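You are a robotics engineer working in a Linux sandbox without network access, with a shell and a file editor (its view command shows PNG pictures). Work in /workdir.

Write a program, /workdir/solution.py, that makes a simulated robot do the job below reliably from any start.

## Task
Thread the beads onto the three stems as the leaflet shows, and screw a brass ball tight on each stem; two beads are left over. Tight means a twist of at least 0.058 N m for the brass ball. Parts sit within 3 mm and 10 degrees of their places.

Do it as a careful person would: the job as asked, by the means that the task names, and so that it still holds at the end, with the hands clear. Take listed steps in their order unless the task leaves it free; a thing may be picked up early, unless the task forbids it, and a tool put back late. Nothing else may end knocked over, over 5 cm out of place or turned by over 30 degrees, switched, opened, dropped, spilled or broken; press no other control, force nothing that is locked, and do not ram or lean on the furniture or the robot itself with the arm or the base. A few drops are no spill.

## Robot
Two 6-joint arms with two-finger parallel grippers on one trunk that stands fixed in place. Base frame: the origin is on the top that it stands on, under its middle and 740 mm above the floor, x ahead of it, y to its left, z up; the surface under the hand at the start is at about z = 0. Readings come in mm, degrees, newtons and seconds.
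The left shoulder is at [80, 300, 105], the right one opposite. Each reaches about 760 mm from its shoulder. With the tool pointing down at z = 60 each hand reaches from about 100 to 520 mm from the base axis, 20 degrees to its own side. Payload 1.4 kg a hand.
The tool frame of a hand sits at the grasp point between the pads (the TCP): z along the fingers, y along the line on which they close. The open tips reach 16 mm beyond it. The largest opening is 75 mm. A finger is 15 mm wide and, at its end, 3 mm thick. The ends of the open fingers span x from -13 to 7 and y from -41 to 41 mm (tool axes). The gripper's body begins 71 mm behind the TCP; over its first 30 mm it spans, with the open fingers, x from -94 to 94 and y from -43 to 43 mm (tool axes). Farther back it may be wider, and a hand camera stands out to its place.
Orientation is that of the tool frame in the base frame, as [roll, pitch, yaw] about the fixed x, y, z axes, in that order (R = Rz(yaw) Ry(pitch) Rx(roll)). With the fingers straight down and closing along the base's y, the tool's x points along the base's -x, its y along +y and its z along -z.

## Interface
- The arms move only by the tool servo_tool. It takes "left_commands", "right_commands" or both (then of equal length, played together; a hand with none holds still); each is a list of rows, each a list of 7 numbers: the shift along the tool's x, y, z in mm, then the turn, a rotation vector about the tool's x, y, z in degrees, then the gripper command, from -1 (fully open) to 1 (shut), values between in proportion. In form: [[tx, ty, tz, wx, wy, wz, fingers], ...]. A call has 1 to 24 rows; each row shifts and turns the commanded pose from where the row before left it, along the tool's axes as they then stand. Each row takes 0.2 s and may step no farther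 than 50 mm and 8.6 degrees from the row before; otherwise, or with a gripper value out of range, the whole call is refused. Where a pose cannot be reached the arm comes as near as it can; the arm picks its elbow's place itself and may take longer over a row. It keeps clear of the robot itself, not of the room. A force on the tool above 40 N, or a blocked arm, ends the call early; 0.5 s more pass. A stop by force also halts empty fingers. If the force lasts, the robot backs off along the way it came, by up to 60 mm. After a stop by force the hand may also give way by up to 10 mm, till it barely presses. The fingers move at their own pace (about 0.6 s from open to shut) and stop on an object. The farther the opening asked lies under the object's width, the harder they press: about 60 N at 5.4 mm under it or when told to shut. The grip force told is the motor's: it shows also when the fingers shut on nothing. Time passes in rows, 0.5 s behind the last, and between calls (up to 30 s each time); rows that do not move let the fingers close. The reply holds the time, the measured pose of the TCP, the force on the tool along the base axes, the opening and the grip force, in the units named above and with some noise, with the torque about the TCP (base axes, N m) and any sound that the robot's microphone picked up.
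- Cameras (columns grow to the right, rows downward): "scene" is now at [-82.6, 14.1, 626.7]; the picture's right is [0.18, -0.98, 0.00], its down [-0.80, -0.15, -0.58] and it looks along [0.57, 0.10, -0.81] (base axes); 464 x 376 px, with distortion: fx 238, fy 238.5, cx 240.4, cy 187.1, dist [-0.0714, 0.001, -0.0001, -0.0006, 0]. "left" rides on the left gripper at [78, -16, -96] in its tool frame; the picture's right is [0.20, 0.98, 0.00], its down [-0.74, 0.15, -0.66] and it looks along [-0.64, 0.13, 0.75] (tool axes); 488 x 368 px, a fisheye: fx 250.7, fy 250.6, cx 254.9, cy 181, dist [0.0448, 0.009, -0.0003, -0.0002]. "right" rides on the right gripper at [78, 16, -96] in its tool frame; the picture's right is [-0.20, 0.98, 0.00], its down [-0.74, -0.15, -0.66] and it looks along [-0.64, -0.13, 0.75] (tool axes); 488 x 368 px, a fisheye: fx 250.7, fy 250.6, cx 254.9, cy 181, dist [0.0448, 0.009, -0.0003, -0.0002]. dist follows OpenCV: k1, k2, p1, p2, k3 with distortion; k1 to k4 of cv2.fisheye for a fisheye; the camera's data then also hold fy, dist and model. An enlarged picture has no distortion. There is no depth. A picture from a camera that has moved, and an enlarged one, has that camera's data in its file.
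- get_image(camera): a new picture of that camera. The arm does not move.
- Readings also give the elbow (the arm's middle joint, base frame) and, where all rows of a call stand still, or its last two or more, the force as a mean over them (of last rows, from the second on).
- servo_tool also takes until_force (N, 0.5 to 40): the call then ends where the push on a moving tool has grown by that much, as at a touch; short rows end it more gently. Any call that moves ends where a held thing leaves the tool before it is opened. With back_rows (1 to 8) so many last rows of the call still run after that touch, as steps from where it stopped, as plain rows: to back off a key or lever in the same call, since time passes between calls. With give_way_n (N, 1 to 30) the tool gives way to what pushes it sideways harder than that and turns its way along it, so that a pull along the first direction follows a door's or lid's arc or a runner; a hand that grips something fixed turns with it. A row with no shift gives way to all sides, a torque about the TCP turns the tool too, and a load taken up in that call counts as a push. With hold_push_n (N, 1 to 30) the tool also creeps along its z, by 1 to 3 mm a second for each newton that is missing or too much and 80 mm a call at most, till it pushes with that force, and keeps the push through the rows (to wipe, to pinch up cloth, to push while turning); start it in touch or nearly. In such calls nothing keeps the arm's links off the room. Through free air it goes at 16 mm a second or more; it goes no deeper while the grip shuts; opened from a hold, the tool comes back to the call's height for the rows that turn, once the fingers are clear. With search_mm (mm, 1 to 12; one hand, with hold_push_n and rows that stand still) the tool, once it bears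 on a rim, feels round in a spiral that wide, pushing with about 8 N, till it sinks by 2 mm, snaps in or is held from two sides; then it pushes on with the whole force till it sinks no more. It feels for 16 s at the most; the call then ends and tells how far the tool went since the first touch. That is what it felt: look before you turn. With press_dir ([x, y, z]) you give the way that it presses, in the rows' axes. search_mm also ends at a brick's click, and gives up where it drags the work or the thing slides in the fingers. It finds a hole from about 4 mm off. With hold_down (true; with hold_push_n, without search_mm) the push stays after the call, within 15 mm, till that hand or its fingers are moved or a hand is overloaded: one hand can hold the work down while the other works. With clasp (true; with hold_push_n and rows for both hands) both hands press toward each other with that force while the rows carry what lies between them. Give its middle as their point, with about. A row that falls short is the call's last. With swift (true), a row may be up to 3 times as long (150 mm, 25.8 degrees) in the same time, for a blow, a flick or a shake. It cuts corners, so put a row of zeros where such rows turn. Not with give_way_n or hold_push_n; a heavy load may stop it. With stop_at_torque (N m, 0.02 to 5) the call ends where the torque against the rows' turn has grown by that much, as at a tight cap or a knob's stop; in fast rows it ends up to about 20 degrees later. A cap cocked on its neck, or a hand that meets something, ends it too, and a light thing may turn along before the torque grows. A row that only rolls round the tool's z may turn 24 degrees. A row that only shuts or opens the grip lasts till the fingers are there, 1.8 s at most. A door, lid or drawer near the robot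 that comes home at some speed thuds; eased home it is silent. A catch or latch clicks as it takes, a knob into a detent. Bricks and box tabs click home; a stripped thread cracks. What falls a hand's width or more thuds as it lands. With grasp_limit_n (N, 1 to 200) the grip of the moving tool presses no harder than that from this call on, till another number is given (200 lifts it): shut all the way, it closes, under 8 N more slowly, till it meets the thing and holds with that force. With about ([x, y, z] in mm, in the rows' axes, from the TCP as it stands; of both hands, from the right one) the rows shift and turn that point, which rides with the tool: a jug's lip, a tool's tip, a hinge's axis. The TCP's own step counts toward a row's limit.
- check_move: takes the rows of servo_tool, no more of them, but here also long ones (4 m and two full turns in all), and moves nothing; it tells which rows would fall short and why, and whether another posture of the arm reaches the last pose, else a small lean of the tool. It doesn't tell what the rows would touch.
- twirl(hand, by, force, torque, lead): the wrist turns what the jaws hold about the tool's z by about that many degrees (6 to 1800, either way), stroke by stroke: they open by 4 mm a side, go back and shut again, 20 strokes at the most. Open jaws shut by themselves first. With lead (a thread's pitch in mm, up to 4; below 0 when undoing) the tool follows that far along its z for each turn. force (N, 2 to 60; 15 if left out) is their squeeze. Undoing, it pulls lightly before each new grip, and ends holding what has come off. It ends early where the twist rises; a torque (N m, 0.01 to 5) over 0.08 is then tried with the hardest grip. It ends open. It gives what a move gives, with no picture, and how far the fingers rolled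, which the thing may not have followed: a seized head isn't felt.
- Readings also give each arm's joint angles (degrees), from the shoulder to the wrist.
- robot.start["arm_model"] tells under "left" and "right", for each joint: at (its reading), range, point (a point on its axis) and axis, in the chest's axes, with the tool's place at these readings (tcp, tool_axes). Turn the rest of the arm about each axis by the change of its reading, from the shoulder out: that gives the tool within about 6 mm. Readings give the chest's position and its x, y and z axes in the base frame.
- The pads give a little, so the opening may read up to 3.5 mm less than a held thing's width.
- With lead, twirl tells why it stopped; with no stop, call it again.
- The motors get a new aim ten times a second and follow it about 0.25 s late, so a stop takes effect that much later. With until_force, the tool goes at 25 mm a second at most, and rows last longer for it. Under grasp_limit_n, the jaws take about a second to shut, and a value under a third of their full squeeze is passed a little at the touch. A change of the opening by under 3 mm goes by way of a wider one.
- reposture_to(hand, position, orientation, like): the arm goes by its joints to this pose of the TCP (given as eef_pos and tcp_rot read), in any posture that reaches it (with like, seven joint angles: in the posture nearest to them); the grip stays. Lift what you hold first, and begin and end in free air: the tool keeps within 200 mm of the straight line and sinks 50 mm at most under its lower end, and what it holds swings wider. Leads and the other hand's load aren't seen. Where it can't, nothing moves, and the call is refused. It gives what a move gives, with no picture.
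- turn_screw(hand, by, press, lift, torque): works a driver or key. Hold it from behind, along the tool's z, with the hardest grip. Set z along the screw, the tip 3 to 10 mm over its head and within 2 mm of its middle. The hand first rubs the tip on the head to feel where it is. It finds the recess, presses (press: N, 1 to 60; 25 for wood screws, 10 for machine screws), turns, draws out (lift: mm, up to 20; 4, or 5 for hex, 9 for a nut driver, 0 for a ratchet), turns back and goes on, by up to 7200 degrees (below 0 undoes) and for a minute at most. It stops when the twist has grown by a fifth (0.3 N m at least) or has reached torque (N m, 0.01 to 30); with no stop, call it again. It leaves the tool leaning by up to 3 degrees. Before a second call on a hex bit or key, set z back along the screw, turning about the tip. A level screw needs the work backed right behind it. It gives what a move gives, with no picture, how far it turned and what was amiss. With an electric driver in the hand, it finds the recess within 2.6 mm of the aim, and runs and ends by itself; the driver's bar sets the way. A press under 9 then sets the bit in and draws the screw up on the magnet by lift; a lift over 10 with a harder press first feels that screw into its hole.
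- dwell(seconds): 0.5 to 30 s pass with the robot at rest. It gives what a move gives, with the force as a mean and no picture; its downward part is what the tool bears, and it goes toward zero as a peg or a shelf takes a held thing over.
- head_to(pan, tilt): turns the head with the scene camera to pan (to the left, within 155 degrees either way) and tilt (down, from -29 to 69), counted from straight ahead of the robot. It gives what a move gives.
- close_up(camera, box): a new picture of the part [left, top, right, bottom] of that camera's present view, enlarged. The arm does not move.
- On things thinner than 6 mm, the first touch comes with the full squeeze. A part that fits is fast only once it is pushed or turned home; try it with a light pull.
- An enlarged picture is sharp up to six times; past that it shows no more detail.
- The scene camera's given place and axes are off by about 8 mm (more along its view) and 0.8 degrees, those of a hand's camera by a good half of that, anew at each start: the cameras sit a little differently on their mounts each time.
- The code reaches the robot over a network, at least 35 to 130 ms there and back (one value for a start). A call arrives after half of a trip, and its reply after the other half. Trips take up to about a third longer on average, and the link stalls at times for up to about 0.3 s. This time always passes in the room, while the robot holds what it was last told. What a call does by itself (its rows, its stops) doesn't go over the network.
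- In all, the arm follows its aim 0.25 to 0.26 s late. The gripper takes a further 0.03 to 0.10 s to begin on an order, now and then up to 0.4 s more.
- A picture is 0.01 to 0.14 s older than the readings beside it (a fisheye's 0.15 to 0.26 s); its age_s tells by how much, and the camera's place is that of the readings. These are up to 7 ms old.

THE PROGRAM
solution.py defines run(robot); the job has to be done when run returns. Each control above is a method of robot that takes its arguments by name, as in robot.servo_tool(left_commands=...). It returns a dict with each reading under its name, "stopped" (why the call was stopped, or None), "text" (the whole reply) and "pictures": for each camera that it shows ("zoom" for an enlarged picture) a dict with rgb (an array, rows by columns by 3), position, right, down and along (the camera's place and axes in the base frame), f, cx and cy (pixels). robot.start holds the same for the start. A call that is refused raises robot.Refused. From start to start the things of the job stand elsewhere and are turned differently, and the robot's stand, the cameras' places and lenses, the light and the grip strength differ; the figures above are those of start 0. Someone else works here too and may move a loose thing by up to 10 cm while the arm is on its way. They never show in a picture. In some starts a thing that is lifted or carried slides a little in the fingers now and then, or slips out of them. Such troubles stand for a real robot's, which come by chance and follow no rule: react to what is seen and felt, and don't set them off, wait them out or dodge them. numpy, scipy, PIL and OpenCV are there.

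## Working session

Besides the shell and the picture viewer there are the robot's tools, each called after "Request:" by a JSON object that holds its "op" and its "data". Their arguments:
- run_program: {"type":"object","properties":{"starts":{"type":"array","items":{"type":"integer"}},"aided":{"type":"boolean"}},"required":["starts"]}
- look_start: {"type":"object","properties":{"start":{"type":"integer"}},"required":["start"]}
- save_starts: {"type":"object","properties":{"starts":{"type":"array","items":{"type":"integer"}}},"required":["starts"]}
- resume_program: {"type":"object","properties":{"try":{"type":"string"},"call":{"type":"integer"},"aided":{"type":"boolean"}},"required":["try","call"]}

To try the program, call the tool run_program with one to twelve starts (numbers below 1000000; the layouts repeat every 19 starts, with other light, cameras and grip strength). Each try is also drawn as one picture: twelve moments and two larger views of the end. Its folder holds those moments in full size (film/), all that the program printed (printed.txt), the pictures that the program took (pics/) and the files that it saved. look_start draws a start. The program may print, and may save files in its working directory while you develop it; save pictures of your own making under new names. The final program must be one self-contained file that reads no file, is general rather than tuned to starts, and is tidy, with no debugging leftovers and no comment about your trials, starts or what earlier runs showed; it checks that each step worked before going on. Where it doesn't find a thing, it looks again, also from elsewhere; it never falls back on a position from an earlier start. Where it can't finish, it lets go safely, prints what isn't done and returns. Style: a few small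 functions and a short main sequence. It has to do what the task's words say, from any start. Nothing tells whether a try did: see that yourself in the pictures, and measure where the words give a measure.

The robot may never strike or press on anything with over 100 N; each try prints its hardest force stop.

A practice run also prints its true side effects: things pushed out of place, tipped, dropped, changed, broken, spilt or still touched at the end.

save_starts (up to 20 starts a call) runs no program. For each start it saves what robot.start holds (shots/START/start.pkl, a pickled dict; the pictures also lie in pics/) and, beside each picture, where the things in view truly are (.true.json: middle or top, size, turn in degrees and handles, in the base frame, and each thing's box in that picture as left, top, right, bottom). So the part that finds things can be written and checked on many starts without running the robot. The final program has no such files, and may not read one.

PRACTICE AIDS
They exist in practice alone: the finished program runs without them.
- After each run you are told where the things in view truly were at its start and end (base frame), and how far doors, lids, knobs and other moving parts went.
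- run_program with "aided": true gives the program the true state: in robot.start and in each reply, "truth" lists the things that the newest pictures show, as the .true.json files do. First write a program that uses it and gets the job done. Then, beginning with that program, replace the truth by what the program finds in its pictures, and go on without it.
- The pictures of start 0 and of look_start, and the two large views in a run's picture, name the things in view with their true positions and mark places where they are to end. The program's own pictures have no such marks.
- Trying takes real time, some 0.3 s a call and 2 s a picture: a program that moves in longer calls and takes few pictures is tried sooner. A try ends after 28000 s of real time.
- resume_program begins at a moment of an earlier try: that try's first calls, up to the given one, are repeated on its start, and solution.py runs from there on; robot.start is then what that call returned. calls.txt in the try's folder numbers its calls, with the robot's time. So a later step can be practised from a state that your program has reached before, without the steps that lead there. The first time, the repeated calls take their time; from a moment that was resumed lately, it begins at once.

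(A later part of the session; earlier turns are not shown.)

```bash
cd /workdir && ls && wc -l src/* && cat build.py && cat dev/state.py dev/m1.py
```

```text
base.py
basefits.pkl
basefits2.pkl
bound.pkl
build.py
cl.py
col.pkl
data.py
dev
devlog.py
ed.py
ev.py
ev_hand.pkl
ev_hand0.pkl
ev_look.pkl
ev_look0.pkl
ev_stem.py
ev_sur.py
first.pkl
fitbase0.py
fitbase1.py
fitbase2.py
fits
fric.pkl
keep.sh
kin.py
kinfit.py
lay.py
layouts.pkl
lg.sh
load.py
mkresume.py
mont.py
pics
rp.py
runs
sb.py
shots
solution.py
src
src_bak1
src_bak2
src_bak3
src_bak4
start0
survey.pkl
t_69.py
t_a.py
t_b.py
t_big.py
t_cal.py
t_col.py
t_col2.py
t_col3.py
t_dbg.py
t_drift.py
t_finger.py
t_fitcol.py
t_fitcol2.py
t_foot.py
t_fric.py
t_fric2.py
t_fric3.py
t_hue.py
t_hue2.py
t_ik.py
t_joint.py
t_looks.py
t_mask.py
t_moves.py
t_near.py
t_noise.py
t_p2.py
t_p3.py
t_plan.py
t_probe.py
t_prof.py
t_rec.py
t_seq.py
t_stat.py
t_stroke.py
t_sur.py
t_tip.py
t_vert.py
t_why.py
t_x.py
t_zerr.py
tip.npy
v
   74 src/a_geom.py
  133 src/b_track.py
  180 src/c_arm.py
   78 src/d_see.py
  208 src/e_things.py
  179 src/f_survey.py
  215 src/g_plan.py
  121 src/h_move.py
  134 src/i_look.py
  266 src/j_job.py
 1588 total
"""python3 build.py [dev/main.py]  -> solution.py (dev build with a dev main + recorder, or the final build)"""
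import sys,glob,re
def source(dev=True):
    s=''.join(open(f).read() for f in sorted(glob.glob('/workdir/src/*.py')))
    if not dev: s=''.join(l for l in s.splitlines(True) if '#DEV' not in l)
    return s
if __name__=='__main__':
    if sys.argv[1:]==['final']: s=source(False)
    else: s=source()+'\nnp.set_printoptions(precision=2,suppress=True,linewidth=200)\n'+''.join(open(f).read() for f in sys.argv[1:])+open('devlog.py').read()
    compile(s,'solution.py','exec');open('solution.py','w').write(s);print(len(s.splitlines()),'lines')
import pickle,base64
W={'n':0}
def dump_state(arms,table,tag,**extra):
    d=dict(n=REC.n,arms=[{**{k:getattr(a,k) for k in ('errors','spread','aim','grip','q','width')},'held':a.held and (a.held.kind,a.held.pose)} for a in arms],
        table={k:getattr(table,k) for k in ('base','board','leaflet','eye')},stacks=[[(t.kind,t.pose) for t in s] for s in table.stacks],
        sightings=[[(t.kind,t.pose,t.score) for t in s] for s in table.sightings],base0=table.board,**extra)
    import os;os.makedirs('states',exist_ok=True);pickle.dump(d,open(f'states/{tag}.pkl','wb'))
def STEP(arms,table,step,what,again):
    W['table']=table;W['n']+=not again;tag=f"{W['n']-2}_{again}"
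    print('STEP',tag,step.__name__,what,'t',max(a.reply['time'] for a in arms),'call',REC.n,_t.strftime('%H:%M:%S'));dump_state(arms,table,tag)
    W['fails']=W.get('fails',0)+bool(again)
    if W['fails']>W.get('most',99): raise RuntimeError('too many setbacks')
def true_place(kind,near):
    B0=W['table'].board;b=B0[:3,3];B=np.array([min((315,265),key=lambda x:abs(x-b[0])),min((55,5,-45,-95,-145),key=lambda y:abs(y-b[1])),0.])
    T=[(apply(B0,np.array(t['centre'])-B+3.5*UP*(kind==BALL)),t) for t in REC.truth if t['name'].startswith(' '.join(kind))]
    T=[t for t in T if norm(t[0]-near)<25]
    return T[0] if T else (None,None)
def CHECK(arm,thing,what,prior):
    F=arm.tool() if what=='hand' else np.eye(4);at=apply(F,thing.centre);t,full=true_place(thing.kind,at);way=unit(at-arm.camera()[:3,3]);tb=W['table']
    pickle.dump(dict(what=what,n=REC.n,side=arm.side,kind=thing.kind,pose=thing.pose,score=thing.score,truth=t,full=full,q=arm.q,tool=arm.tool(),errors=arm.errors,width=arm.width,prior=(prior.kind,prior.pose),shown=len(SHOWN),stacks=[[(x.kind,x.pose) for x in s] for s in tb.stacks],base=tb.base,board=tb.board),open('looks.pkl','ab'))
    if t is None: return
    d=(t-at)@way;print('   TRUE',what,thing.kind,'depth',round(d,1),'across',t-at-d*way,'tilt',full['tilt'],round(angle((F@thing.pose)[:3,2],UP)))
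W['most']=14
```

```bash
cd /workdir && cat src/a_* src/b_* src/c_*
```

```text
import contextlib
import itertools
from collections import namedtuple

import cv2
import numpy as np
from numpy.linalg import inv, norm
from scipy.optimize import linear_sum_assignment
from scipy.spatial.distance import cdist
from scipy.spatial.transform import Rotation

X, Y, UP = np.eye(3)


# ---------------------------------------------------------------- geometry

def unit(v):
    return v / np.maximum(norm(v, axis=-1, keepdims=True), 1e-9)


def turn(degrees):
    """Rotation matrices of rotation vectors in degrees."""
    return Rotation.from_rotvec(np.array(degrees, float), degrees=True).as_matrix()


def rotvec(rotation):
    return Rotation.from_matrix(rotation.reshape(-1, 3, 3)).as_rotvec(degrees=True).reshape(rotation.shape[:-1])


def frame(position=(0, 0, 0), rotation=np.eye(3)):
    pose = np.zeros(np.broadcast_shapes(np.shape(position)[:-1], rotation.shape[:-2]) + (4, 4))
    pose[..., :3, :3], pose[..., :3, 3], pose[..., 3, 3] = rotation, position, 1
    return pose


def apply(pose, points):
    return np.asarray(points) @ np.swapaxes(pose[..., :3, :3], -1, -2) + (pose[:3, 3] if pose.ndim == 2 else pose[..., None, :3, 3])


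def shifted(pose, by):
    return frame(by) @ pose


def angle(a, b):
    return np.degrees(np.arccos(np.clip((unit(a) * unit(b)).sum(-1), -1, 1)))


def swing(a, b):
    """The shortest rotation that takes direction a to direction b."""
    return turn(unit(np.cross(a, b) + 1e-8 * X) * angle(a, b)[..., None])


def lathe(profile, n=48):
    """Points of a solid of revolution about z; profile holds (radius, z) pairs."""
    a = np.linspace(0, 2 * np.pi, n, endpoint=False)
    return np.vstack([np.c_[r * np.cos(a), r * np.sin(a), np.full(n, z)] for r, z in profile])


def arc(radius, height, start=-90, stop=90, n=25, centre=(0, 0)):
    a = np.radians(np.linspace(start, stop, n))
    return np.c_[radius * np.cos(a), height * np.sin(a)] + centre


def grid(*values):
    return np.array(list(itertools.product(*values)), float)


def rounded(corners, radius):
    return (np.asarray(corners, float)[:, None] + lathe(arc(radius, radius, n=7), 12)).reshape(-1, 3)


def jacobian(function, x, step=1e-3):
    y = function(x)
    return np.column_stack([(function(x + step * e) - y) / step for e in np.eye(len(x))])


# ---------------------------------------------------------------- pictures

def camera_pose(picture):
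    axes = np.column_stack([picture["right"], picture["down"], picture["along"]])
    return frame(picture["position"], Rotation.from_matrix(axes).as_matrix())


def project(picture, points):
    """Pixels of points that are given in the camera's frame."""
    x, y, z = np.moveaxis(np.asarray(points, float), -1, 0)
    side = np.maximum(np.hypot(x, y), 1e-9)
    if picture.get("model") == "fisheye":
        a = np.arctan2(side, z)
        scale = a * np.polyval([*picture["dist"][::-1], 1], a * a) / side
    else:
        z = np.maximum(z, 1)
        k1, k2 = picture.get("dist", (0, 0))[:2]
        scale = np.polyval([k2, k1, 1], np.minimum(side / z, 1.6) ** 2) / z
    return np.stack([picture["cx"] + picture["f"] * x * scale,
                     picture["cy"] + picture.get("fy", picture["f"]) * y * scale], -1)


def sample(image, pixels):
    pixels = pixels.astype(np.float32)
    return cv2.remap(image, pixels[..., 0], pixels[..., 1], cv2.INTER_LINEAR, borderMode=cv2.BORDER_REPLICATE)


def log_colours(picture, blur=0.8):
    return cv2.GaussianBlur(np.log(picture["rgb"].astype(np.float32) + 12), (0, 0), blur)


def cover(picture, solids):
    """Mask of the pixels that these convex solids (points in the camera's frame) take up."""
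    mask = np.zeros(picture["rgb"].shape[:2], np.uint8)
    for points in solids:
        cv2.fillConvexPoly(mask, cv2.convexHull(np.clip(project(picture, points), -9000, 9000).astype(np.int32)), 1)
    return mask


def outline(picture, points, pose, hidden, spacing):
    """Visible samples along a convex solid's silhouette: their places on it, pixels and outward normals."""
    pixels = project(picture, apply(pose, points))
    a = cv2.convexHull(pixels.astype(np.float32), returnPoints=False).ravel()
    b = np.roll(a, -1)
    sides = pixels[b] - pixels[a]
    lengths = np.linalg.norm(sides, axis=1)
    ends = np.cumsum(lengths)
    at = np.arange(spacing / 2, ends[-1], max(spacing, ends[-1] / 400))
    k = np.searchsorted(ends, at)
    places = points[b[k]] + ((ends[k] - at) / lengths[k])[:, None] * (points[a[k]] - points[b[k]])
    pixels = project(picture, apply(pose, places))
    column, row = np.round(pixels).astype(int).T
    seen = (column > 2) & (row > 2) & (column < hidden.shape[1] - 3) & (row < hidden.shape[0] - 3)
    seen[seen] = hidden[row[seen], column[seen]] == 0
    return places[seen], pixels[seen], unit(sides[k] @ [[0, -1], [1, 0]])[seen]


def edge_strength(image, pixels, normals, offsets, step):
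    """How clear an edge lies at these offsets along the normals; step(inside, outside) rates two colours."""
    def colours(shift):
        line = pixels[:, None] + normals[:, None] * (offsets + shift)[:, None]
        along = (normals @ [[0, 1], [-1, 0]])[:, None]
        return sum(sample(image, line + s * along) for s in (-2, 0, 2)) / 3
    return step(colours(-0.75), colours(0.75))


def darker(inside, outside):
    return np.maximum((outside - inside).mean(-1), 0)


def differs(inside, outside):
    return np.linalg.norm(outside - inside, axis=-1) * 0.6


def best_guess(strength, offsets, slopes, spread):
    """Annealed random search for the change of state that lays most samples on edges."""
    rng = np.random.default_rng(0)
    mean, rows = np.zeros(len(spread)), np.arange(len(strength))
    for _ in range(8):
        guesses = rng.multivariate_normal(mean, spread, 500, method="eigh")
        moves = guesses @ slopes.T
        width = max(0.25 * np.median(moves.std(0)) / (offsets[1] - offsets[0]), 0.5)
        soft = cv2.GaussianBlur(strength, (0, 1), width)
        scores = soft[rows, np.clip(np.searchsorted(offsets, moves), 0, len(offsets) - 1)].sum(1)
        best = guesses[np.argsort(-scores)[:40]]
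        mean, spread = best.mean(0), 0.8 * np.cov(best.T) + 0.2 * spread
    return mean


def track(picture, solids, place, state, spread, reaches, spacing=5):
    """Fit a state so that the silhouettes of solids lie on the picture's edges.

    solids holds (points, step) pairs; place(state, masks) gives their poses in the camera's frame and,
    with masks, also what hides each. state and spread are the prior's mean and covariance.
    Returns the new state, its covariance and, for each solid, the share of its outline that was found.
    """
    image, start, stiffness = log_colours(picture), state, np.linalg.inv(spread)
    for reach in reaches:
        poses, masks = place(state, True)
        lines = [outline(picture, s[0], p, m, spacing) for s, p, m in zip(solids, poses, masks)]
        owner = np.concatenate([np.full(len(line[0]), i) for i, line in enumerate(lines)])
        if len(owner) < 10:
            return start, spread, np.zeros(len(solids))
        pixels, normals = (np.vstack([line[k] for line in lines]) for k in (1, 2))
        offsets = np.arange(-reach, reach + 0.01, 0.25 if reach < 10 else 0.5)
        strength = np.vstack([edge_strength(image, *line[1:], offsets, s[1]) for s, line in zip(solids, lines) if len(line[0])])

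        def moves(x):
            now = np.vstack([project(picture, apply(p, line[0])) for p, line in zip(place(x, False), lines)])
            return ((now - pixels) * normals).sum(1)
        slopes = jacobian(moves, state)
        if reach > 4:
            limit = np.linalg.inv(stiffness + slopes.T @ slopes / len(slopes) * (3 / reach) ** 2)
            state = state + best_guess(np.float32(strength / (strength + 0.08)), offsets, slopes, limit)
            continue
        peak = np.clip(strength.argmax(1), 1, len(offsets) - 2)
        before, top, after = (strength[np.arange(len(peak)), peak + k] for k in (-1, 0, 1))
        found = offsets[peak] + 0.125 * np.clip((after - before) / np.maximum(2 * top - before - after, 1e-6), -1, 1)
        trust = (top >= np.maximum(before, after)) * np.minimum(top / 0.06, 1) ** 2
        change = np.zeros(len(state))
        for _ in range(6):
            misfit = found - slopes @ change
            weights = trust / (1 + (misfit / (0.25 * reach)) ** 2)
            information = stiffness + slopes.T * weights @ slopes
            change = np.linalg.solve(information, slopes.T @ (weights * found) - stiffness @ (state - start))
        state = state + change
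    good = (np.abs(misfit) < 1.2) * (trust > 0.1)
    if DEBUG is not None: DEBUG[:] = [pixels + normals * (slopes @ change)[:, None], good]  #DEV
    return state, np.linalg.inv(information), np.array([good[owner == i].mean() if (owner == i).sum() > 20 else np.nan for i in range(len(solids))])
DEBUG = []  #DEV



# ---------------------------------------------------------------- arms

BAND = np.array([0.36, 0, 0.96, 0.85, 0.68, 0.67])  # degrees by which friction makes each joint trail its aim
BAND_BY_REACH, SAG_BY_REACH = np.array([[0, 1.02, 0, 0, 0, 0], [0, 0.14, 0.18, 0, 0, 0]]) / 300  # the same for each mm of reach
JOINTS = [0, 1, 3, 4, 5, 6]
LEAST_BEND = 25  # degrees; with a straighter elbow the robot falls short and misjudges forces
OFFSETS, PLAY, FOOT, MOUNT_SHIFT, MOUNT_TURN = slice(0, 6), slice(6, 12), slice(12, 15), slice(15, 18), slice(18, 21)
ERROR_SIGMAS = np.r_[[2.0] * 6, [0.15] * 6, 8, 8, 1.5, [4.0] * 3, [0.5] * 3]
ERROR_DRIFT = np.r_[0.05, [0] * 11, 0.3, 0.3, [0] * 7]  # from one look at the base to the next


def leaning(yaw, lean):
    """Tool orientations whose fingers lean from straight down toward the heading yaw, the camera beneath them."""
    return turn(np.multiply.outer(yaw, UP)) @ turn(np.multiply.outer(180 - np.asarray(lean), Y))


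class Arm:
    """One arm: its kinematics, the errors of its readings as learnt from its camera, and its moves."""

    def __init__(self, robot, side):
        self.robot, self.side = robot, side
        model, chest = robot.start["arm_model"][side], np.array(robot.start["chest position"])
        self.zero, self.limits, axes, points = (np.array(model[k], float)[JOINTS] for k in ("at", "range", "axis", "point"))
        self.axes, self.points = unit(axes), points + chest
        self.limits[2, 0] = LEAST_BEND
        self.twists = np.zeros((6, 4, 4))
        self.twists[:, :3, :3] = np.cross(np.eye(3), self.axes[:, None])
        self.twists[:, :3, 3] = np.cross(self.points, self.axes)
        self.tool_at_zero = frame(model["tcp"] + chest, turn(rotvec(np.transpose(model["tool_axes"]))))
        self.read(robot.start)
        self.aim, self.grip, self.held = self.q, -1.0, None
        self.shunned = []  # tool poses that led to a setback
        self.lens = robot.start["pictures"][side]
        self.nominal_mount = inv(self.forward(self.q)) @ camera_pose(self.lens)
        self.errors, self.spread = np.zeros(len(ERROR_SIGMAS)), np.diag(ERROR_SIGMAS ** 2)

    def links(self, q):
        a = np.radians(q - self.zero)[..., None, None]
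        steps = np.eye(4) + np.sin(a) * self.twists + (1 - np.cos(a)) * (self.twists @ self.twists)
        return np.stack(list(itertools.accumulate(np.moveaxis(steps, -3, 0), np.matmul)), -3)

    def forward(self, q):
        return self.links(q)[..., -1, :, :] @ self.tool_at_zero

    def slopes(self, q):
        """The tool's shift in mm and turn in degrees for one degree of each joint."""
        links = self.links(q)
        axes = (links[..., :3, :3] @ self.axes[:, :, None])[..., 0]
        points = (links[..., :3, :3] @ self.points[:, :, None])[..., 0] + links[..., :3, 3]
        arms = (links[..., -1:, :, :] @ self.tool_at_zero)[..., :3, 3] - points
        return np.swapaxes(np.concatenate([np.radians(np.cross(axes, arms)), axes], -1), -1, -2)

    def inverse(self, poses, q, rounds=20):
        """Joints near q for tool poses, and whether they reach them."""
        weights = np.r_[1, 1, 1, 3, 3, 3]
        for _ in range(rounds):
            now, slopes = self.forward(q), self.slopes(q) * weights[:, None]
            miss = weights * np.concatenate([(poses - now)[..., :3, 3], rotvec((poses @ inv(now))[..., :3, :3])], -1)
            across = np.swapaxes(slopes, -1, -2)
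            step = np.linalg.solve(across @ slopes + 0.01 * np.eye(6), across @ miss[..., None])[..., 0]
            q = q + step / np.maximum(np.abs(step).max(-1, keepdims=True) / 25, 1)
            if np.abs(miss).max() < 0.01:
                break
        return q, np.abs(miss).max(-1) < 0.1

    def tool(self, q=None, errors=None):
        """Where the tool truly is, as far as the errors are known."""
        q, errors = self.q if q is None else q, self.errors if errors is None else errors
        return shifted(self.forward(q + errors[OFFSETS] + errors[PLAY]), errors[FOOT])

    def mount(self, errors=None):
        errors = self.errors if errors is None else errors
        return self.nominal_mount @ frame(errors[MOUNT_SHIFT], turn(errors[MOUNT_TURN]))

    def camera(self, errors=None):
        return self.tool(errors=errors) @ self.mount(errors)

    def joints_for(self, poses, near=None):
        """Joint readings at which the tool truly has these poses, and their margin to the joints' limits."""
        offsets = self.errors[OFFSETS] + self.errors[PLAY]
        if near is None:
            way = poses[..., :3, 3] - 100 * poses[..., :3, 2] - self.points[0]
            near = np.array([0, 25, 75, 50, 90, 0]) + np.multiply.outer(np.degrees(np.arctan2(way[..., 1], way[..., 0])) * self.axes[0, 2], np.eye(6)[0])
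        q, reached = self.inverse(shifted(poses, -self.errors[FOOT]), near + offsets)
        q = q - offsets
        return q, np.where(reached, np.minimum(q - self.limits[:, 0], self.limits[:, 1] - q).min(-1), -99)

    def limbs(self):
        """Convex solids around the upper arm, the forearm and the hand."""
        joints = [apply(link, point) for link, point in zip(self.links(self.q), self.points)] + [self.tool()[:3, 3]]
        return [rounded(joints[first:last], radius) for first, last, radius in ((0, 2, 50), (1, 3, 50), (2, 4, 55), (3, 7, 75))]

    def read(self, reply):
        q = np.array(reply[self.side + "_joint angles"])[JOINTS]
        self.q = q + np.linalg.pinv(self.slopes(q)[:3]) @ (reply[self.side + "_eef_pos"] - self.forward(q)[:3, 3])
        self.width, self.force = reply[self.side + "_width"], np.array(reply[self.side + "_ft_force"])
        self.reply = reply  #DEV

    def rows(self, aims):
        """Rows through these joint aims, rounded as the robot takes them, and the commanded pose in which they end."""
        pose, rows = self.forward(self.aim), []
        for goal in self.forward(np.array(aims)):
            step = inv(pose) @ goal
            rows.append([*step[:3, 3].round(1), *rotvec(step[:3, :3]).round(2), self.grip])
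            pose = pose @ frame(rows[-1][:3], turn(rows[-1][3:6]))
        return np.array(rows), pose

    def can_follow(self, waypoints):
        """Whether the robot can go through these joint waypoints without meeting itself."""
        aims = np.linspace([self.aim, *waypoints[:-1]], waypoints, 24 // len(waypoints) + 1, axis=1)[:, 1:].reshape(-1, 6)
        text = self.robot.check_move(**{self.side + "_commands": self.rows(aims)[0].tolist()})["text"]
        if "every row" not in text: print("   check_move", text[:200])  #DEV
        return "fall short" not in text

    def shuns(self, tool):
        steps = inv(tool) @ np.reshape(self.shunned, (-1, 4, 4))
        return bool(self.shunned) and ((norm(steps[:, :3, 3], axis=1) < 15) & (norm(rotvec(steps[:, :3, :3]), axis=1) < 13)).any()

    def aim_here(self):
        """Make the robot's commanded pose the present one."""
        pose, like = self.forward(self.q), np.insert(self.q, 2, 0).tolist()
        orientation = Rotation.from_matrix(pose[:3, :3]).as_euler("xyz", degrees=True).tolist()
        with contextlib.suppress(self.robot.Refused):
            reply = self.robot.reposture_to(hand=self.side, position=pose[:3, 3].tolist(), orientation=orientation, like=like)
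            self.aim = self.q
            self.read(reply)

    def send(self, aims, **options):
        """Play one row for each set of joint aims; returns why the robot stopped early, if it did."""
        rows, end = self.rows(aims)
        for first in range(0, len(rows), 24):
            reply = self.robot.servo_tool(**{self.side + "_commands": rows[first:first + 24].tolist()}, **options)
            self.read(reply)
            if reply["stopped"]:
                print("   stopped:", reply["stopped"])  #DEV
                self.aim = self.q
                self.aim_here()
                return reply["stopped"]
        self.aim = self.inverse(end, aims[-1])[0]

    def reach(self, tools):
        return norm((tools @ [0, 0, -100, 1])[..., :2] - self.points[0, :2], axis=-1)

    def outward(self, tools):
        return unit(((tools @ [0, 0, -100, 1])[..., :3] - self.points[0]) * [1, 1, 0])

    def lead(self, q, way):
        """How far the aims must lie ahead of the joints at q to move them this way (from -1 to 1)."""
        reach = self.reach(self.forward(q))
        return (BAND + reach * BAND_BY_REACH) * way - reach * SAG_BY_REACH

    def creep(self, step):
        """A small step of the joints; a joint that already pulls that way keeps its lead, which is just enough."""
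        lag, lead = self.aim - self.q, self.lead(self.q, np.sign(step))
        lead = np.where(lag * np.sign(step) > 0.7 * np.abs(lead), lag, 0.85 * lead)
        return self.send(self.within_steps([np.where(np.abs(step) > 0.05, self.q + step + lead, self.aim)] * 4))

    def follow(self, waypoints, pace=40, rest=1, **options):
        """Go through joint waypoints at pace mm a row, each joint's aim leading by its friction band."""
        last, aims = self.q, []
        for goal in waypoints:
            fine = self.forward(np.linspace(last, goal, 21))
            steps = inv(fine[:-1]) @ fine[1:]
            rows = 20 * max(norm(steps[:, :3, 3], axis=1).max() / pace, norm(rotvec(steps[:, :3, :3]), axis=1).max() / 7)
            lead = self.lead(goal, np.clip((goal - last) * len(waypoints) / 0.2, -1, 1))
            aims += list(np.linspace(last, goal, int(rows) + 2)[1:] + lead)
            last = goal
        return self.send(self.within_steps(aims + aims[-1:] * rest), **options)

    def within_steps(self, aims):
        """The same aims, with one put between any two that lie too far apart for a row."""
        rows = self.rows(aims)[0]
        parts = np.maximum(norm(rows[:, :3], axis=1) / 48, norm(rows[:, 3:6], axis=1) / 8.3).astype(int) + 1
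        return [q for a, b, n in zip([self.aim, *aims], aims, parts) for q in np.linspace(a, b, n + 1)[1:]]

    def set_width(self, width, **options):
        self.grip = float(np.clip(1 - width / 37.5, -1, 1))
        return self.send([self.aim], **options)
```

```bash
cd /workdir && cat src/d_* src/e_*
```

```text
# ---------------------------------------------------------------- what the cameras look for

STEM_TIPS = np.array([[0, 56, 133.5], [0, 0, 146], [0, -56, 116.5]])  # left, middle, right; in the base's frame
BOARD_TOP, BASE_TOP = 12, 36
LEVELS = np.array([BASE_TOP, BOARD_TOP, 0])
SLAB = rounded(grid((-35.1, 35.1), (-87.6, 87.6), (BOARD_TOP + 2.4, BASE_TOP - 2.4)), 2.4)
RODS = [lathe([(1.9, BASE_TOP), (1.9, z - 1.5), (0.6, z)], 16) + [x, y, 0] for x, y, z in STEM_TIPS]


def fingertips(width):
    """The last 26 mm of both fingers, in the tool's frame."""
    corners = [(7, 0.2, 16), (7, 3.1, 16), (-4.2, 0.2, 16), (-4.2, 3.8, 16), (7, 0.2, 0), (-19.3, 0.2, 0),
               (7, 0.7, -10), (7, 7.8, -10), (-28.8, 0.7, -10), (-28.8, 8.5, -10)]
    return [(np.array(corners) + width / 2 * Y) * [1, side, 1] for side in (-1, 1)]


def finger_roots(width):
    corners = np.vstack([grid((9, -32), (-2, 9), [-7]), grid((9, -95), (-2, 30), [-70])])
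    return [(corners + width / 2 * Y) * [1, side, 1] for side in (-1, 1)]


def close_up(robot, camera, lens, points):
    """An enlarged picture of points that are given in the camera's frame."""
    pixels = project(lens, points)
    size = lens["rgb"].shape[1::-1]
    low, high = np.clip(pixels.min(0), 0, np.subtract(size, 30)), np.clip(pixels.max(0), 30, size)
    return robot.close_up(camera=camera, box=[int(v) for v in (*low, *high)])["pictures"]["zoom"]


def hand_picture(arm, points, margin):
    """An enlarged picture of points in the room."""
    return close_up(arm.robot, arm.side, arm.lens, apply(inv(arm.camera()), rounded(points, margin)))


def finger_mask(arm, picture, tips=True):
    solids = finger_roots(arm.width) + (fingertips(arm.width) if tips else [])
    return cv2.dilate(cover(picture, [apply(inv(arm.mount()), s) for s in solids]), np.ones((7, 7)))


def calibrate_mount(arm):
    """Learn how the hand's camera sits on the gripper from the fingertips' outlines."""
    picture = hand_picture(arm, apply(arm.tool(), grid([0], (-arm.width / 2, arm.width / 2), [8])), 14)

    def place(errors, masks):
        poses = [inv(arm.mount(errors))] * 2
        return (poses, [cover(picture, [apply(poses[0], s) for s in finger_roots(arm.width)])] * 2) if masks else poses
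    errors, spread, found = track(picture, [(s, darker) for s in fingertips(arm.width)], place, arm.errors, arm.spread, (70, 25, 8, 3, 2))
    show(picture, "mount", found, errors[15:])  #DEV
    if found.min() > 0.5:
        spread[MOUNT_SHIFT, MOUNT_SHIFT] += 0.4 ** 2 * np.eye(3)
        arm.errors, arm.spread = errors, spread
    return found.min() > 0.5


def calibrate_on_base(arm, base, reaches=(20, 8, 3, 2), hiding=()):
    """Learn the errors of the arm's readings from the outline of the base and its stems."""
    picture = hand_picture(arm, apply(base, np.vstack([SLAB[::84], STEM_TIPS])), 10 + reaches[0] / 2)
    hidden = finger_mask(arm, picture) | cover(picture, [apply(inv(arm.camera()), points) for points in hiding])
    errors, spread = arm.errors.copy(), arm.spread + np.diag(ERROR_DRIFT ** 2)
    errors[PLAY] = spread[PLAY] = spread[:, PLAY] = 0
    spread[PLAY, PLAY] = np.diag(ERROR_SIGMAS[PLAY] ** 2)

    def place(errors, masks):
        poses = [inv(arm.camera(errors)) @ base] * 4
        return (poses, [hidden] * 4) if masks else poses
    errors, spread, found = track(picture, [(SLAB, darker)] + [(rod, differs) for rod in RODS], place, errors, spread, reaches)
    show(picture, "base", found, arm.tool(errors=errors)[:3, 3] - arm.tool()[:3, 3])  #DEV
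    fits = found[0] > (0.45 if (found[1:] > 0.6).any() else 0.7) and not (found[1:] < 0.25).any()
    if fits:
        arm.errors, arm.spread = errors, spread
    return fits
SHOWN = []  #DEV
def show(picture, tag, *values):  #DEV
    import os; os.makedirs("fits", exist_ok=True); im = picture["rgb"][..., ::-1].copy()  #DEV
    for u, g in zip(*DEBUG): cv2.circle(im, tuple(np.round(u * 16).astype(int)), 12, (0, 255, 0) if g else (0, 0, 255), -1, cv2.LINE_AA, 4)  #DEV
    DEBUG.clear(); SHOWN.append(tag); cv2.imwrite(f"fits/{len(SHOWN):03d}_{tag.replace(' ', '_')}.jpg", im); print("   fit", len(SHOWN), tag, *values)  #DEV


# ---------------------------------------------------------------- beads and balls

def bulge(radius, height, face, n=11):
    """Profile of a bead whose side is an ellipse's arc that ends in two flat faces of radius face."""
    reach = np.degrees(np.arccos(face / radius))
    return arc(radius, height / 2 / np.sin(np.radians(reach)), -reach, reach, n)


FACES = {"disc": 8.9, "round": 5.75, "barrel": 6.2, "double-cone": 5.5}  # radii of the flat ends
SOLIDS = {  # convex solids about the point to grip, z along the hole
    "disc": [lathe(bulge(12.3, 10.9, FACES["disc"]))],
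    "round": [lathe(bulge(10.3, 17.4, FACES["round"], 15))],
    "barrel": [lathe(bulge(7.95, 24.9, FACES["barrel"], 7))],
    "double-cone": [lathe([(FACES["double-cone"], -9.4), (10.9, -2.6), (10.9, 2.6), (FACES["double-cone"], 9.4)])],
    "cube": [rounded(grid(*[(-6.7, 6.7)] * 3), 1.2)],
    "ball": [lathe(arc(8.9, 8.9, n=19)), lathe([(6.8, -15.9), (6.8, -8.8)])],
}
POINTS = {shape: np.vstack(solids) for shape, solids in SOLIDS.items()}
BOTTOM, TOP = ({shape: side * (side * points[:, 2]).max() for shape, points in POINTS.items()} for side in (-1, 1))
WIDTHS = {shape: 2 * points[:, 0].max() for shape, points in POINTS.items()}
THREADED = {"disc": 12, "round": 14, "barrel": 16, "double-cone": 14, "cube": 14, "ball": 4}  # mm of stem inside a part when it is let go
BALL = ("brass", "ball")
STACKS = [  # the leaflet's beads for the left, middle and right stem, from the bottom up
    [("orange", "disc"), ("teal", "round"), ("yellow", "barrel"), ("white", "round"), ("red", "double-cone")],
    [("blue", "barrel"), ("white", "cube"), ("red", "round"), ("teal", "barrel"), ("yellow", "double-cone")],
    [("teal", "disc"), ("blue", "cube"), ("yellow", "round"), ("white", "disc"), ("orange", "round")],
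]
KIT = sum(STACKS, []) + [BALL] * 3 + [("teal", "double-cone"), ("red", "barrel")]


def rings(shape):
    """The circles on a part's ends, each with the least cosine at which its end must face the eye for it to show."""
    top = -BOTTOM[shape]
    if shape == "ball":
        return [(lathe([(radius, -top)]), 0.2) for radius in (6.8, 2)]
    circles = ([(FACES[shape], top, 0.12)] if shape in FACES else []) + [(3.6, top, 0.15), (2.6, top - 1, 0.55)]
    return [(lathe([(radius, side * height)]), least) for side in (-1, 1) for radius, height, least in circles]


RINGS = {shape: rings(shape) for shape in SOLIDS}


def may_look(kind, colour):
    """Whether a part may show this colour; brass mirrors yellow or orange."""
    return kind[0] == colour or kind == BALL and colour in ("yellow", "orange")


class Thing:
    def __init__(self, kind, pose, score=0):
        self.kind, self.shape, self.pose, self.score = kind, kind[1], pose, score

    @property
    def centre(self):
        return self.pose[:3, 3]

    def extent(self, way):
        return (POINTS[self.shape] @ self.pose[:3, :3].T @ way).max()

    def span(self, way):
        """The opening at which fingers that close this way hold it."""
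        return TOP[self.shape] - BOTTOM[self.shape] if abs(self.pose[:3, 2] @ way) > 0.9 else WIDTHS[self.shape]

    def settle(self, levels):
        """Rest it on the nearest of these levels, and straighten it if it was seen nearly on end or on its side."""
        up = self.pose[2, :3]
        leanings = np.abs(up) if self.shape == "cube" else np.r_[norm(up[:2]), norm(up[:2]), abs(up[2]) + (self.shape == "ball")]
        self.pose = self.pose @ frame(rotation=swing(up * (leanings > 0.2), up))
        self.pose = shifted(self.pose, min(np.array(levels) + self.extent(-UP) - self.centre[2], key=abs) * UP)


def resting_turns(shape):
    """Orientations in which a thing may lie: the upright one first, and any first part of the rest evenly spread."""
    if shape == "cube":
        return np.array([turn(yaw * UP) @ turn(90 * side) for side in (0 * X, X, Y) for yaw in range(0, 90, 6)])
    height, around = (np.arange(400 if shape == "ball" else 900)[:, None] * [0.7548777, 0.5698403] % 1).T
    tilts = np.degrees(np.arccos(1 - height))
    if shape == "ball":  # on its collar, on its side, or with the collar raised
        tilts = np.maximum(np.degrees(np.arccos(0.5 - 1.5 * height)), 83) * (height > 0)
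    return turn(np.outer(360 * around, UP)) @ turn(np.outer(tilts, Y))


RESTING = {shape: resting_turns(shape) for shape in SOLIDS}


def in_line(eye, place, height):
    """The point at a height that is in line with a place as seen from eye."""
    return eye + (place - eye) * (height - eye[2]) / (place - eye)[..., 2:]


def resting_poses(shape, eye, place, level):
    """Poses in which a thing may rest on a level, in line with a place as seen from eye."""
    return frame(in_line(eye, place, level - (POINTS[shape] @ RESTING[shape][:, 2].T).min(0)[:, None]), RESTING[shape])


def colour_masks(picture, scale):
    """For each colour, the pixels that show it; scale is in pixels a mm."""
    red, green, blue = np.moveaxis(log_colours(picture, max(0.7, 0.2 * scale)), -1, 0)
    u, v = red - green, blue - green
    around = cv2.medianBlur(np.ascontiguousarray(picture["rgb"][..., 2]), min(int(55 * scale), 254) | 1)
    warm = u > 0.42 - 0.1 * np.minimum(v + 0.5, 0)
    return {"blue": v > 0.28, "teal": (u < -0.2) & (v <= 0.28), "red": warm & (v > -0.45 * u), "orange": warm & (v <= -0.45 * u),
            "yellow": ~warm & (v < -0.6), "white": (blue > np.log(around + 12.0) + 0.2) & (np.hypot(u, v + 0.05) < 0.27)}


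def patches(mask, scale):
    """Middles of the bead-sized patches in a mask; holes and highlights are filled, but a mere fringe is no patch."""
    filled = cv2.morphologyEx(np.uint8(mask), cv2.MORPH_CLOSE, np.ones((int(1.5 * scale) | 1,) * 2))
    cv2.drawContours(filled, cv2.findContours(filled, cv2.RETR_EXTERNAL, cv2.CHAIN_APPROX_NONE)[0], -1, 1, -1)
    depth = cv2.distanceTransform(np.pad(filled, 1), cv2.DIST_L2, 5)[1:-1, 1:-1]
    while depth.max() > 4 * scale:
        middle, radius = np.array(np.unravel_index(depth.argmax(), depth.shape)[::-1]), depth.max()
        cv2.circle(depth, middle, int(radius + 9 * scale), 0, -1)
        if mask[cv2.circle(np.zeros_like(filled), middle, int(0.8 * radius), 1, -1) > 0].mean() > 0.3:
            yield middle


def ray(picture, pixels):
    """Directions, in the camera's frame and of unit depth, of an enlarged picture's pixels."""
    pixels = np.asarray(pixels, float)
    return np.concatenate([(pixels - [picture["cx"], picture["cy"]]) / picture["f"], np.ones_like(pixels[..., :1])], -1)


def on_plane(picture, camera, pixels, height):
    return in_line(camera[:3, 3], apply(camera, ray(picture, pixels)), height)


def features(shape, pose):
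    """The outlines that a thing shows in this pose in the camera's frame, its silhouette first."""
    eye = inv(pose)[:3, 3]
    return SOLIDS[shape] + [ring for ring, least in RINGS[shape] if unit(eye - ring[0] * UP)[2] * np.sign(ring[0, 2]) > least]


def masks_for(picture, shape, pose, hidden, count):
    """What hides each outline; of the ball's sphere and collar, the nearer one also hides the other."""
    masks, far = [hidden] * count, int(count == 2)
    if shape == "ball":
        masks[far] = hidden | cover(picture, [apply(pose, SOLIDS[shape][1 - far])])
    return masks


def edge_maps(picture, blur):
    """For each of twelve directions, how well each pixel fits an edge across it: below 0 where there is none."""
    slopes = np.stack(np.gradient(log_colours(picture, blur), axis=(1, 0)), -1)
    strength = np.moveaxis(norm(slopes @ np.float32(arc(1, 1, 0, 165, 12).T), axis=2), -1, 0) * blur
    shading = np.array([cv2.GaussianBlur(s, (0, 0), 3 * blur) for s in strength])
    strength = np.maximum(strength - np.maximum(np.roll(strength, 6, axis=0), shading), 0)
    return 1.25 * strength / (strength + 0.025) - 0.35


def edge_samples(picture, hidden, shape, pose):
    """Directions, rows and columns in the edge maps along a thing's outlines; a line that two outlines share counts once."""
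    scale, outlines, kept = picture["f"] / pose[2, 3], features(shape, pose), np.empty((0, 4))
    for points, mask in zip(outlines, masks_for(picture, shape, pose, hidden, len(outlines))):
        line = np.hstack(outline(picture, points, pose, mask, scale / (1 + (np.ptp(points, axis=0).max() < 8)))[1:])
        kept = np.vstack([kept, line[(cdist(line[:, :2], kept[:, :2]) > 0.6 * scale).all(1)]])
    columns, rows = np.round(kept[:, :2]).astype(int).T
    return np.round(np.degrees(np.arctan2(kept[:, 3], kept[:, 2])) / 15).astype(int) % 12, rows, columns


def slide(picture, windows, hidden, shape, pose, spread):
    """Slide a thing's outlines over the edge maps as the spread of its place allows; returns the best score and pose."""
    slopes = picture["f"] / pose[2, 3] * np.c_[np.eye(2), -pose[:2, 3] / pose[2, 3]]
    steps = 2 * (np.indices(windows.shape[-2:]).reshape(2, -1)[::-1] - windows.shape[-1] // 2)
    pulls = inv(slopes @ spread[:3, :3] @ slopes.T) @ steps
    scores = windows[edge_samples(picture, hidden, shape, pose)].sum(0).ravel() - (steps * pulls).sum(0) / 2
    return scores.max(), shifted(pose, spread[:3, :3] @ slopes.T @ pulls[:, scores.argmax()])


def refine(picture, hidden, shape, pose, spread):
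    """Fit a thing's pose in the camera's frame to the picture's edges, which glossy rims shift alike over long stretches."""
    solids = [(points, differs) for points in features(shape, pose)]

    def place(state, masks):
        now = frame(pose[:3, 3] + state[:3], turn(state[3:]) @ pose[:3, :3])
        return ([now] * len(solids), masks_for(picture, shape, now, hidden, len(solids))) if masks else [now] * len(solids)
    return place(track(picture, solids, place, np.zeros(6), spread / 50, (4, 3, 2), 4)[0], False)[0]


def recognise(picture, camera, hidden, guesses, sigmas, faith, enough):
    """What the thing in a picture may be, likeliest first, each with a score of about the mm of outline found.

    guesses holds for each kind the poses that it may roughly have; all are tried only if the first ones don't score enough.
    The very first has the expected tilt, which adds faith to the score.
    sigmas tells how far the thing may lie from the best of them, in mm along and in degrees about each axis.
    """
    axes = np.kron(np.eye(2), camera[:3, :3].T)
    spread = axes * np.square(sigmas) @ axes.T
    scale = picture["f"] / (inv(camera) @ next(iter(guesses.values()))[0])[2, 3]
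    reach, maps = 2 * int(3.5 * scale), edge_maps(picture, max(0.7, 0.2 * scale))
    windows = np.pad(maps, [(0, 0), (reach, reach), (reach, reach)])
    windows = np.lib.stride_tricks.sliding_window_view(windows, (2 * reach + 1,) * 2, axis=(1, 2))[..., ::2, ::2]

    def best_fit(kind, poses):
        shape = kind[1]
        tried = [slide(picture, windows, hidden, shape, pose, spread) for pose in poses]
        starts = [(tried[0][1], 0.003), (tried[0][1], 1)] + [(pose, 1) for _, pose in sorted(tried[1:], key=lambda t: -t[0])[:5]]
        fits = np.array([refine(picture, hidden, shape, slide(picture, windows, hidden, shape, pose, spread)[1], spread * np.repeat([1, ease], 3))
                         for pose, ease in starts])
        scores = [maps[edge_samples(picture, hidden, shape, pose)].sum() for pose in fits]
        scores += faith * np.exp(-100 * (1 - (fits[:, :3, 2] @ poses[0, :3, 2]) ** 2))
        return Thing(kind, camera @ fits[scores.argmax()], scores.max())
    for count in (150, None):
        things = sorted((best_fit(kind, inv(camera) @ poses[:count]) for kind, poses in guesses.items()), key=lambda thing: -thing.score)
        if things[0].score >= enough:
            break
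    return things
```

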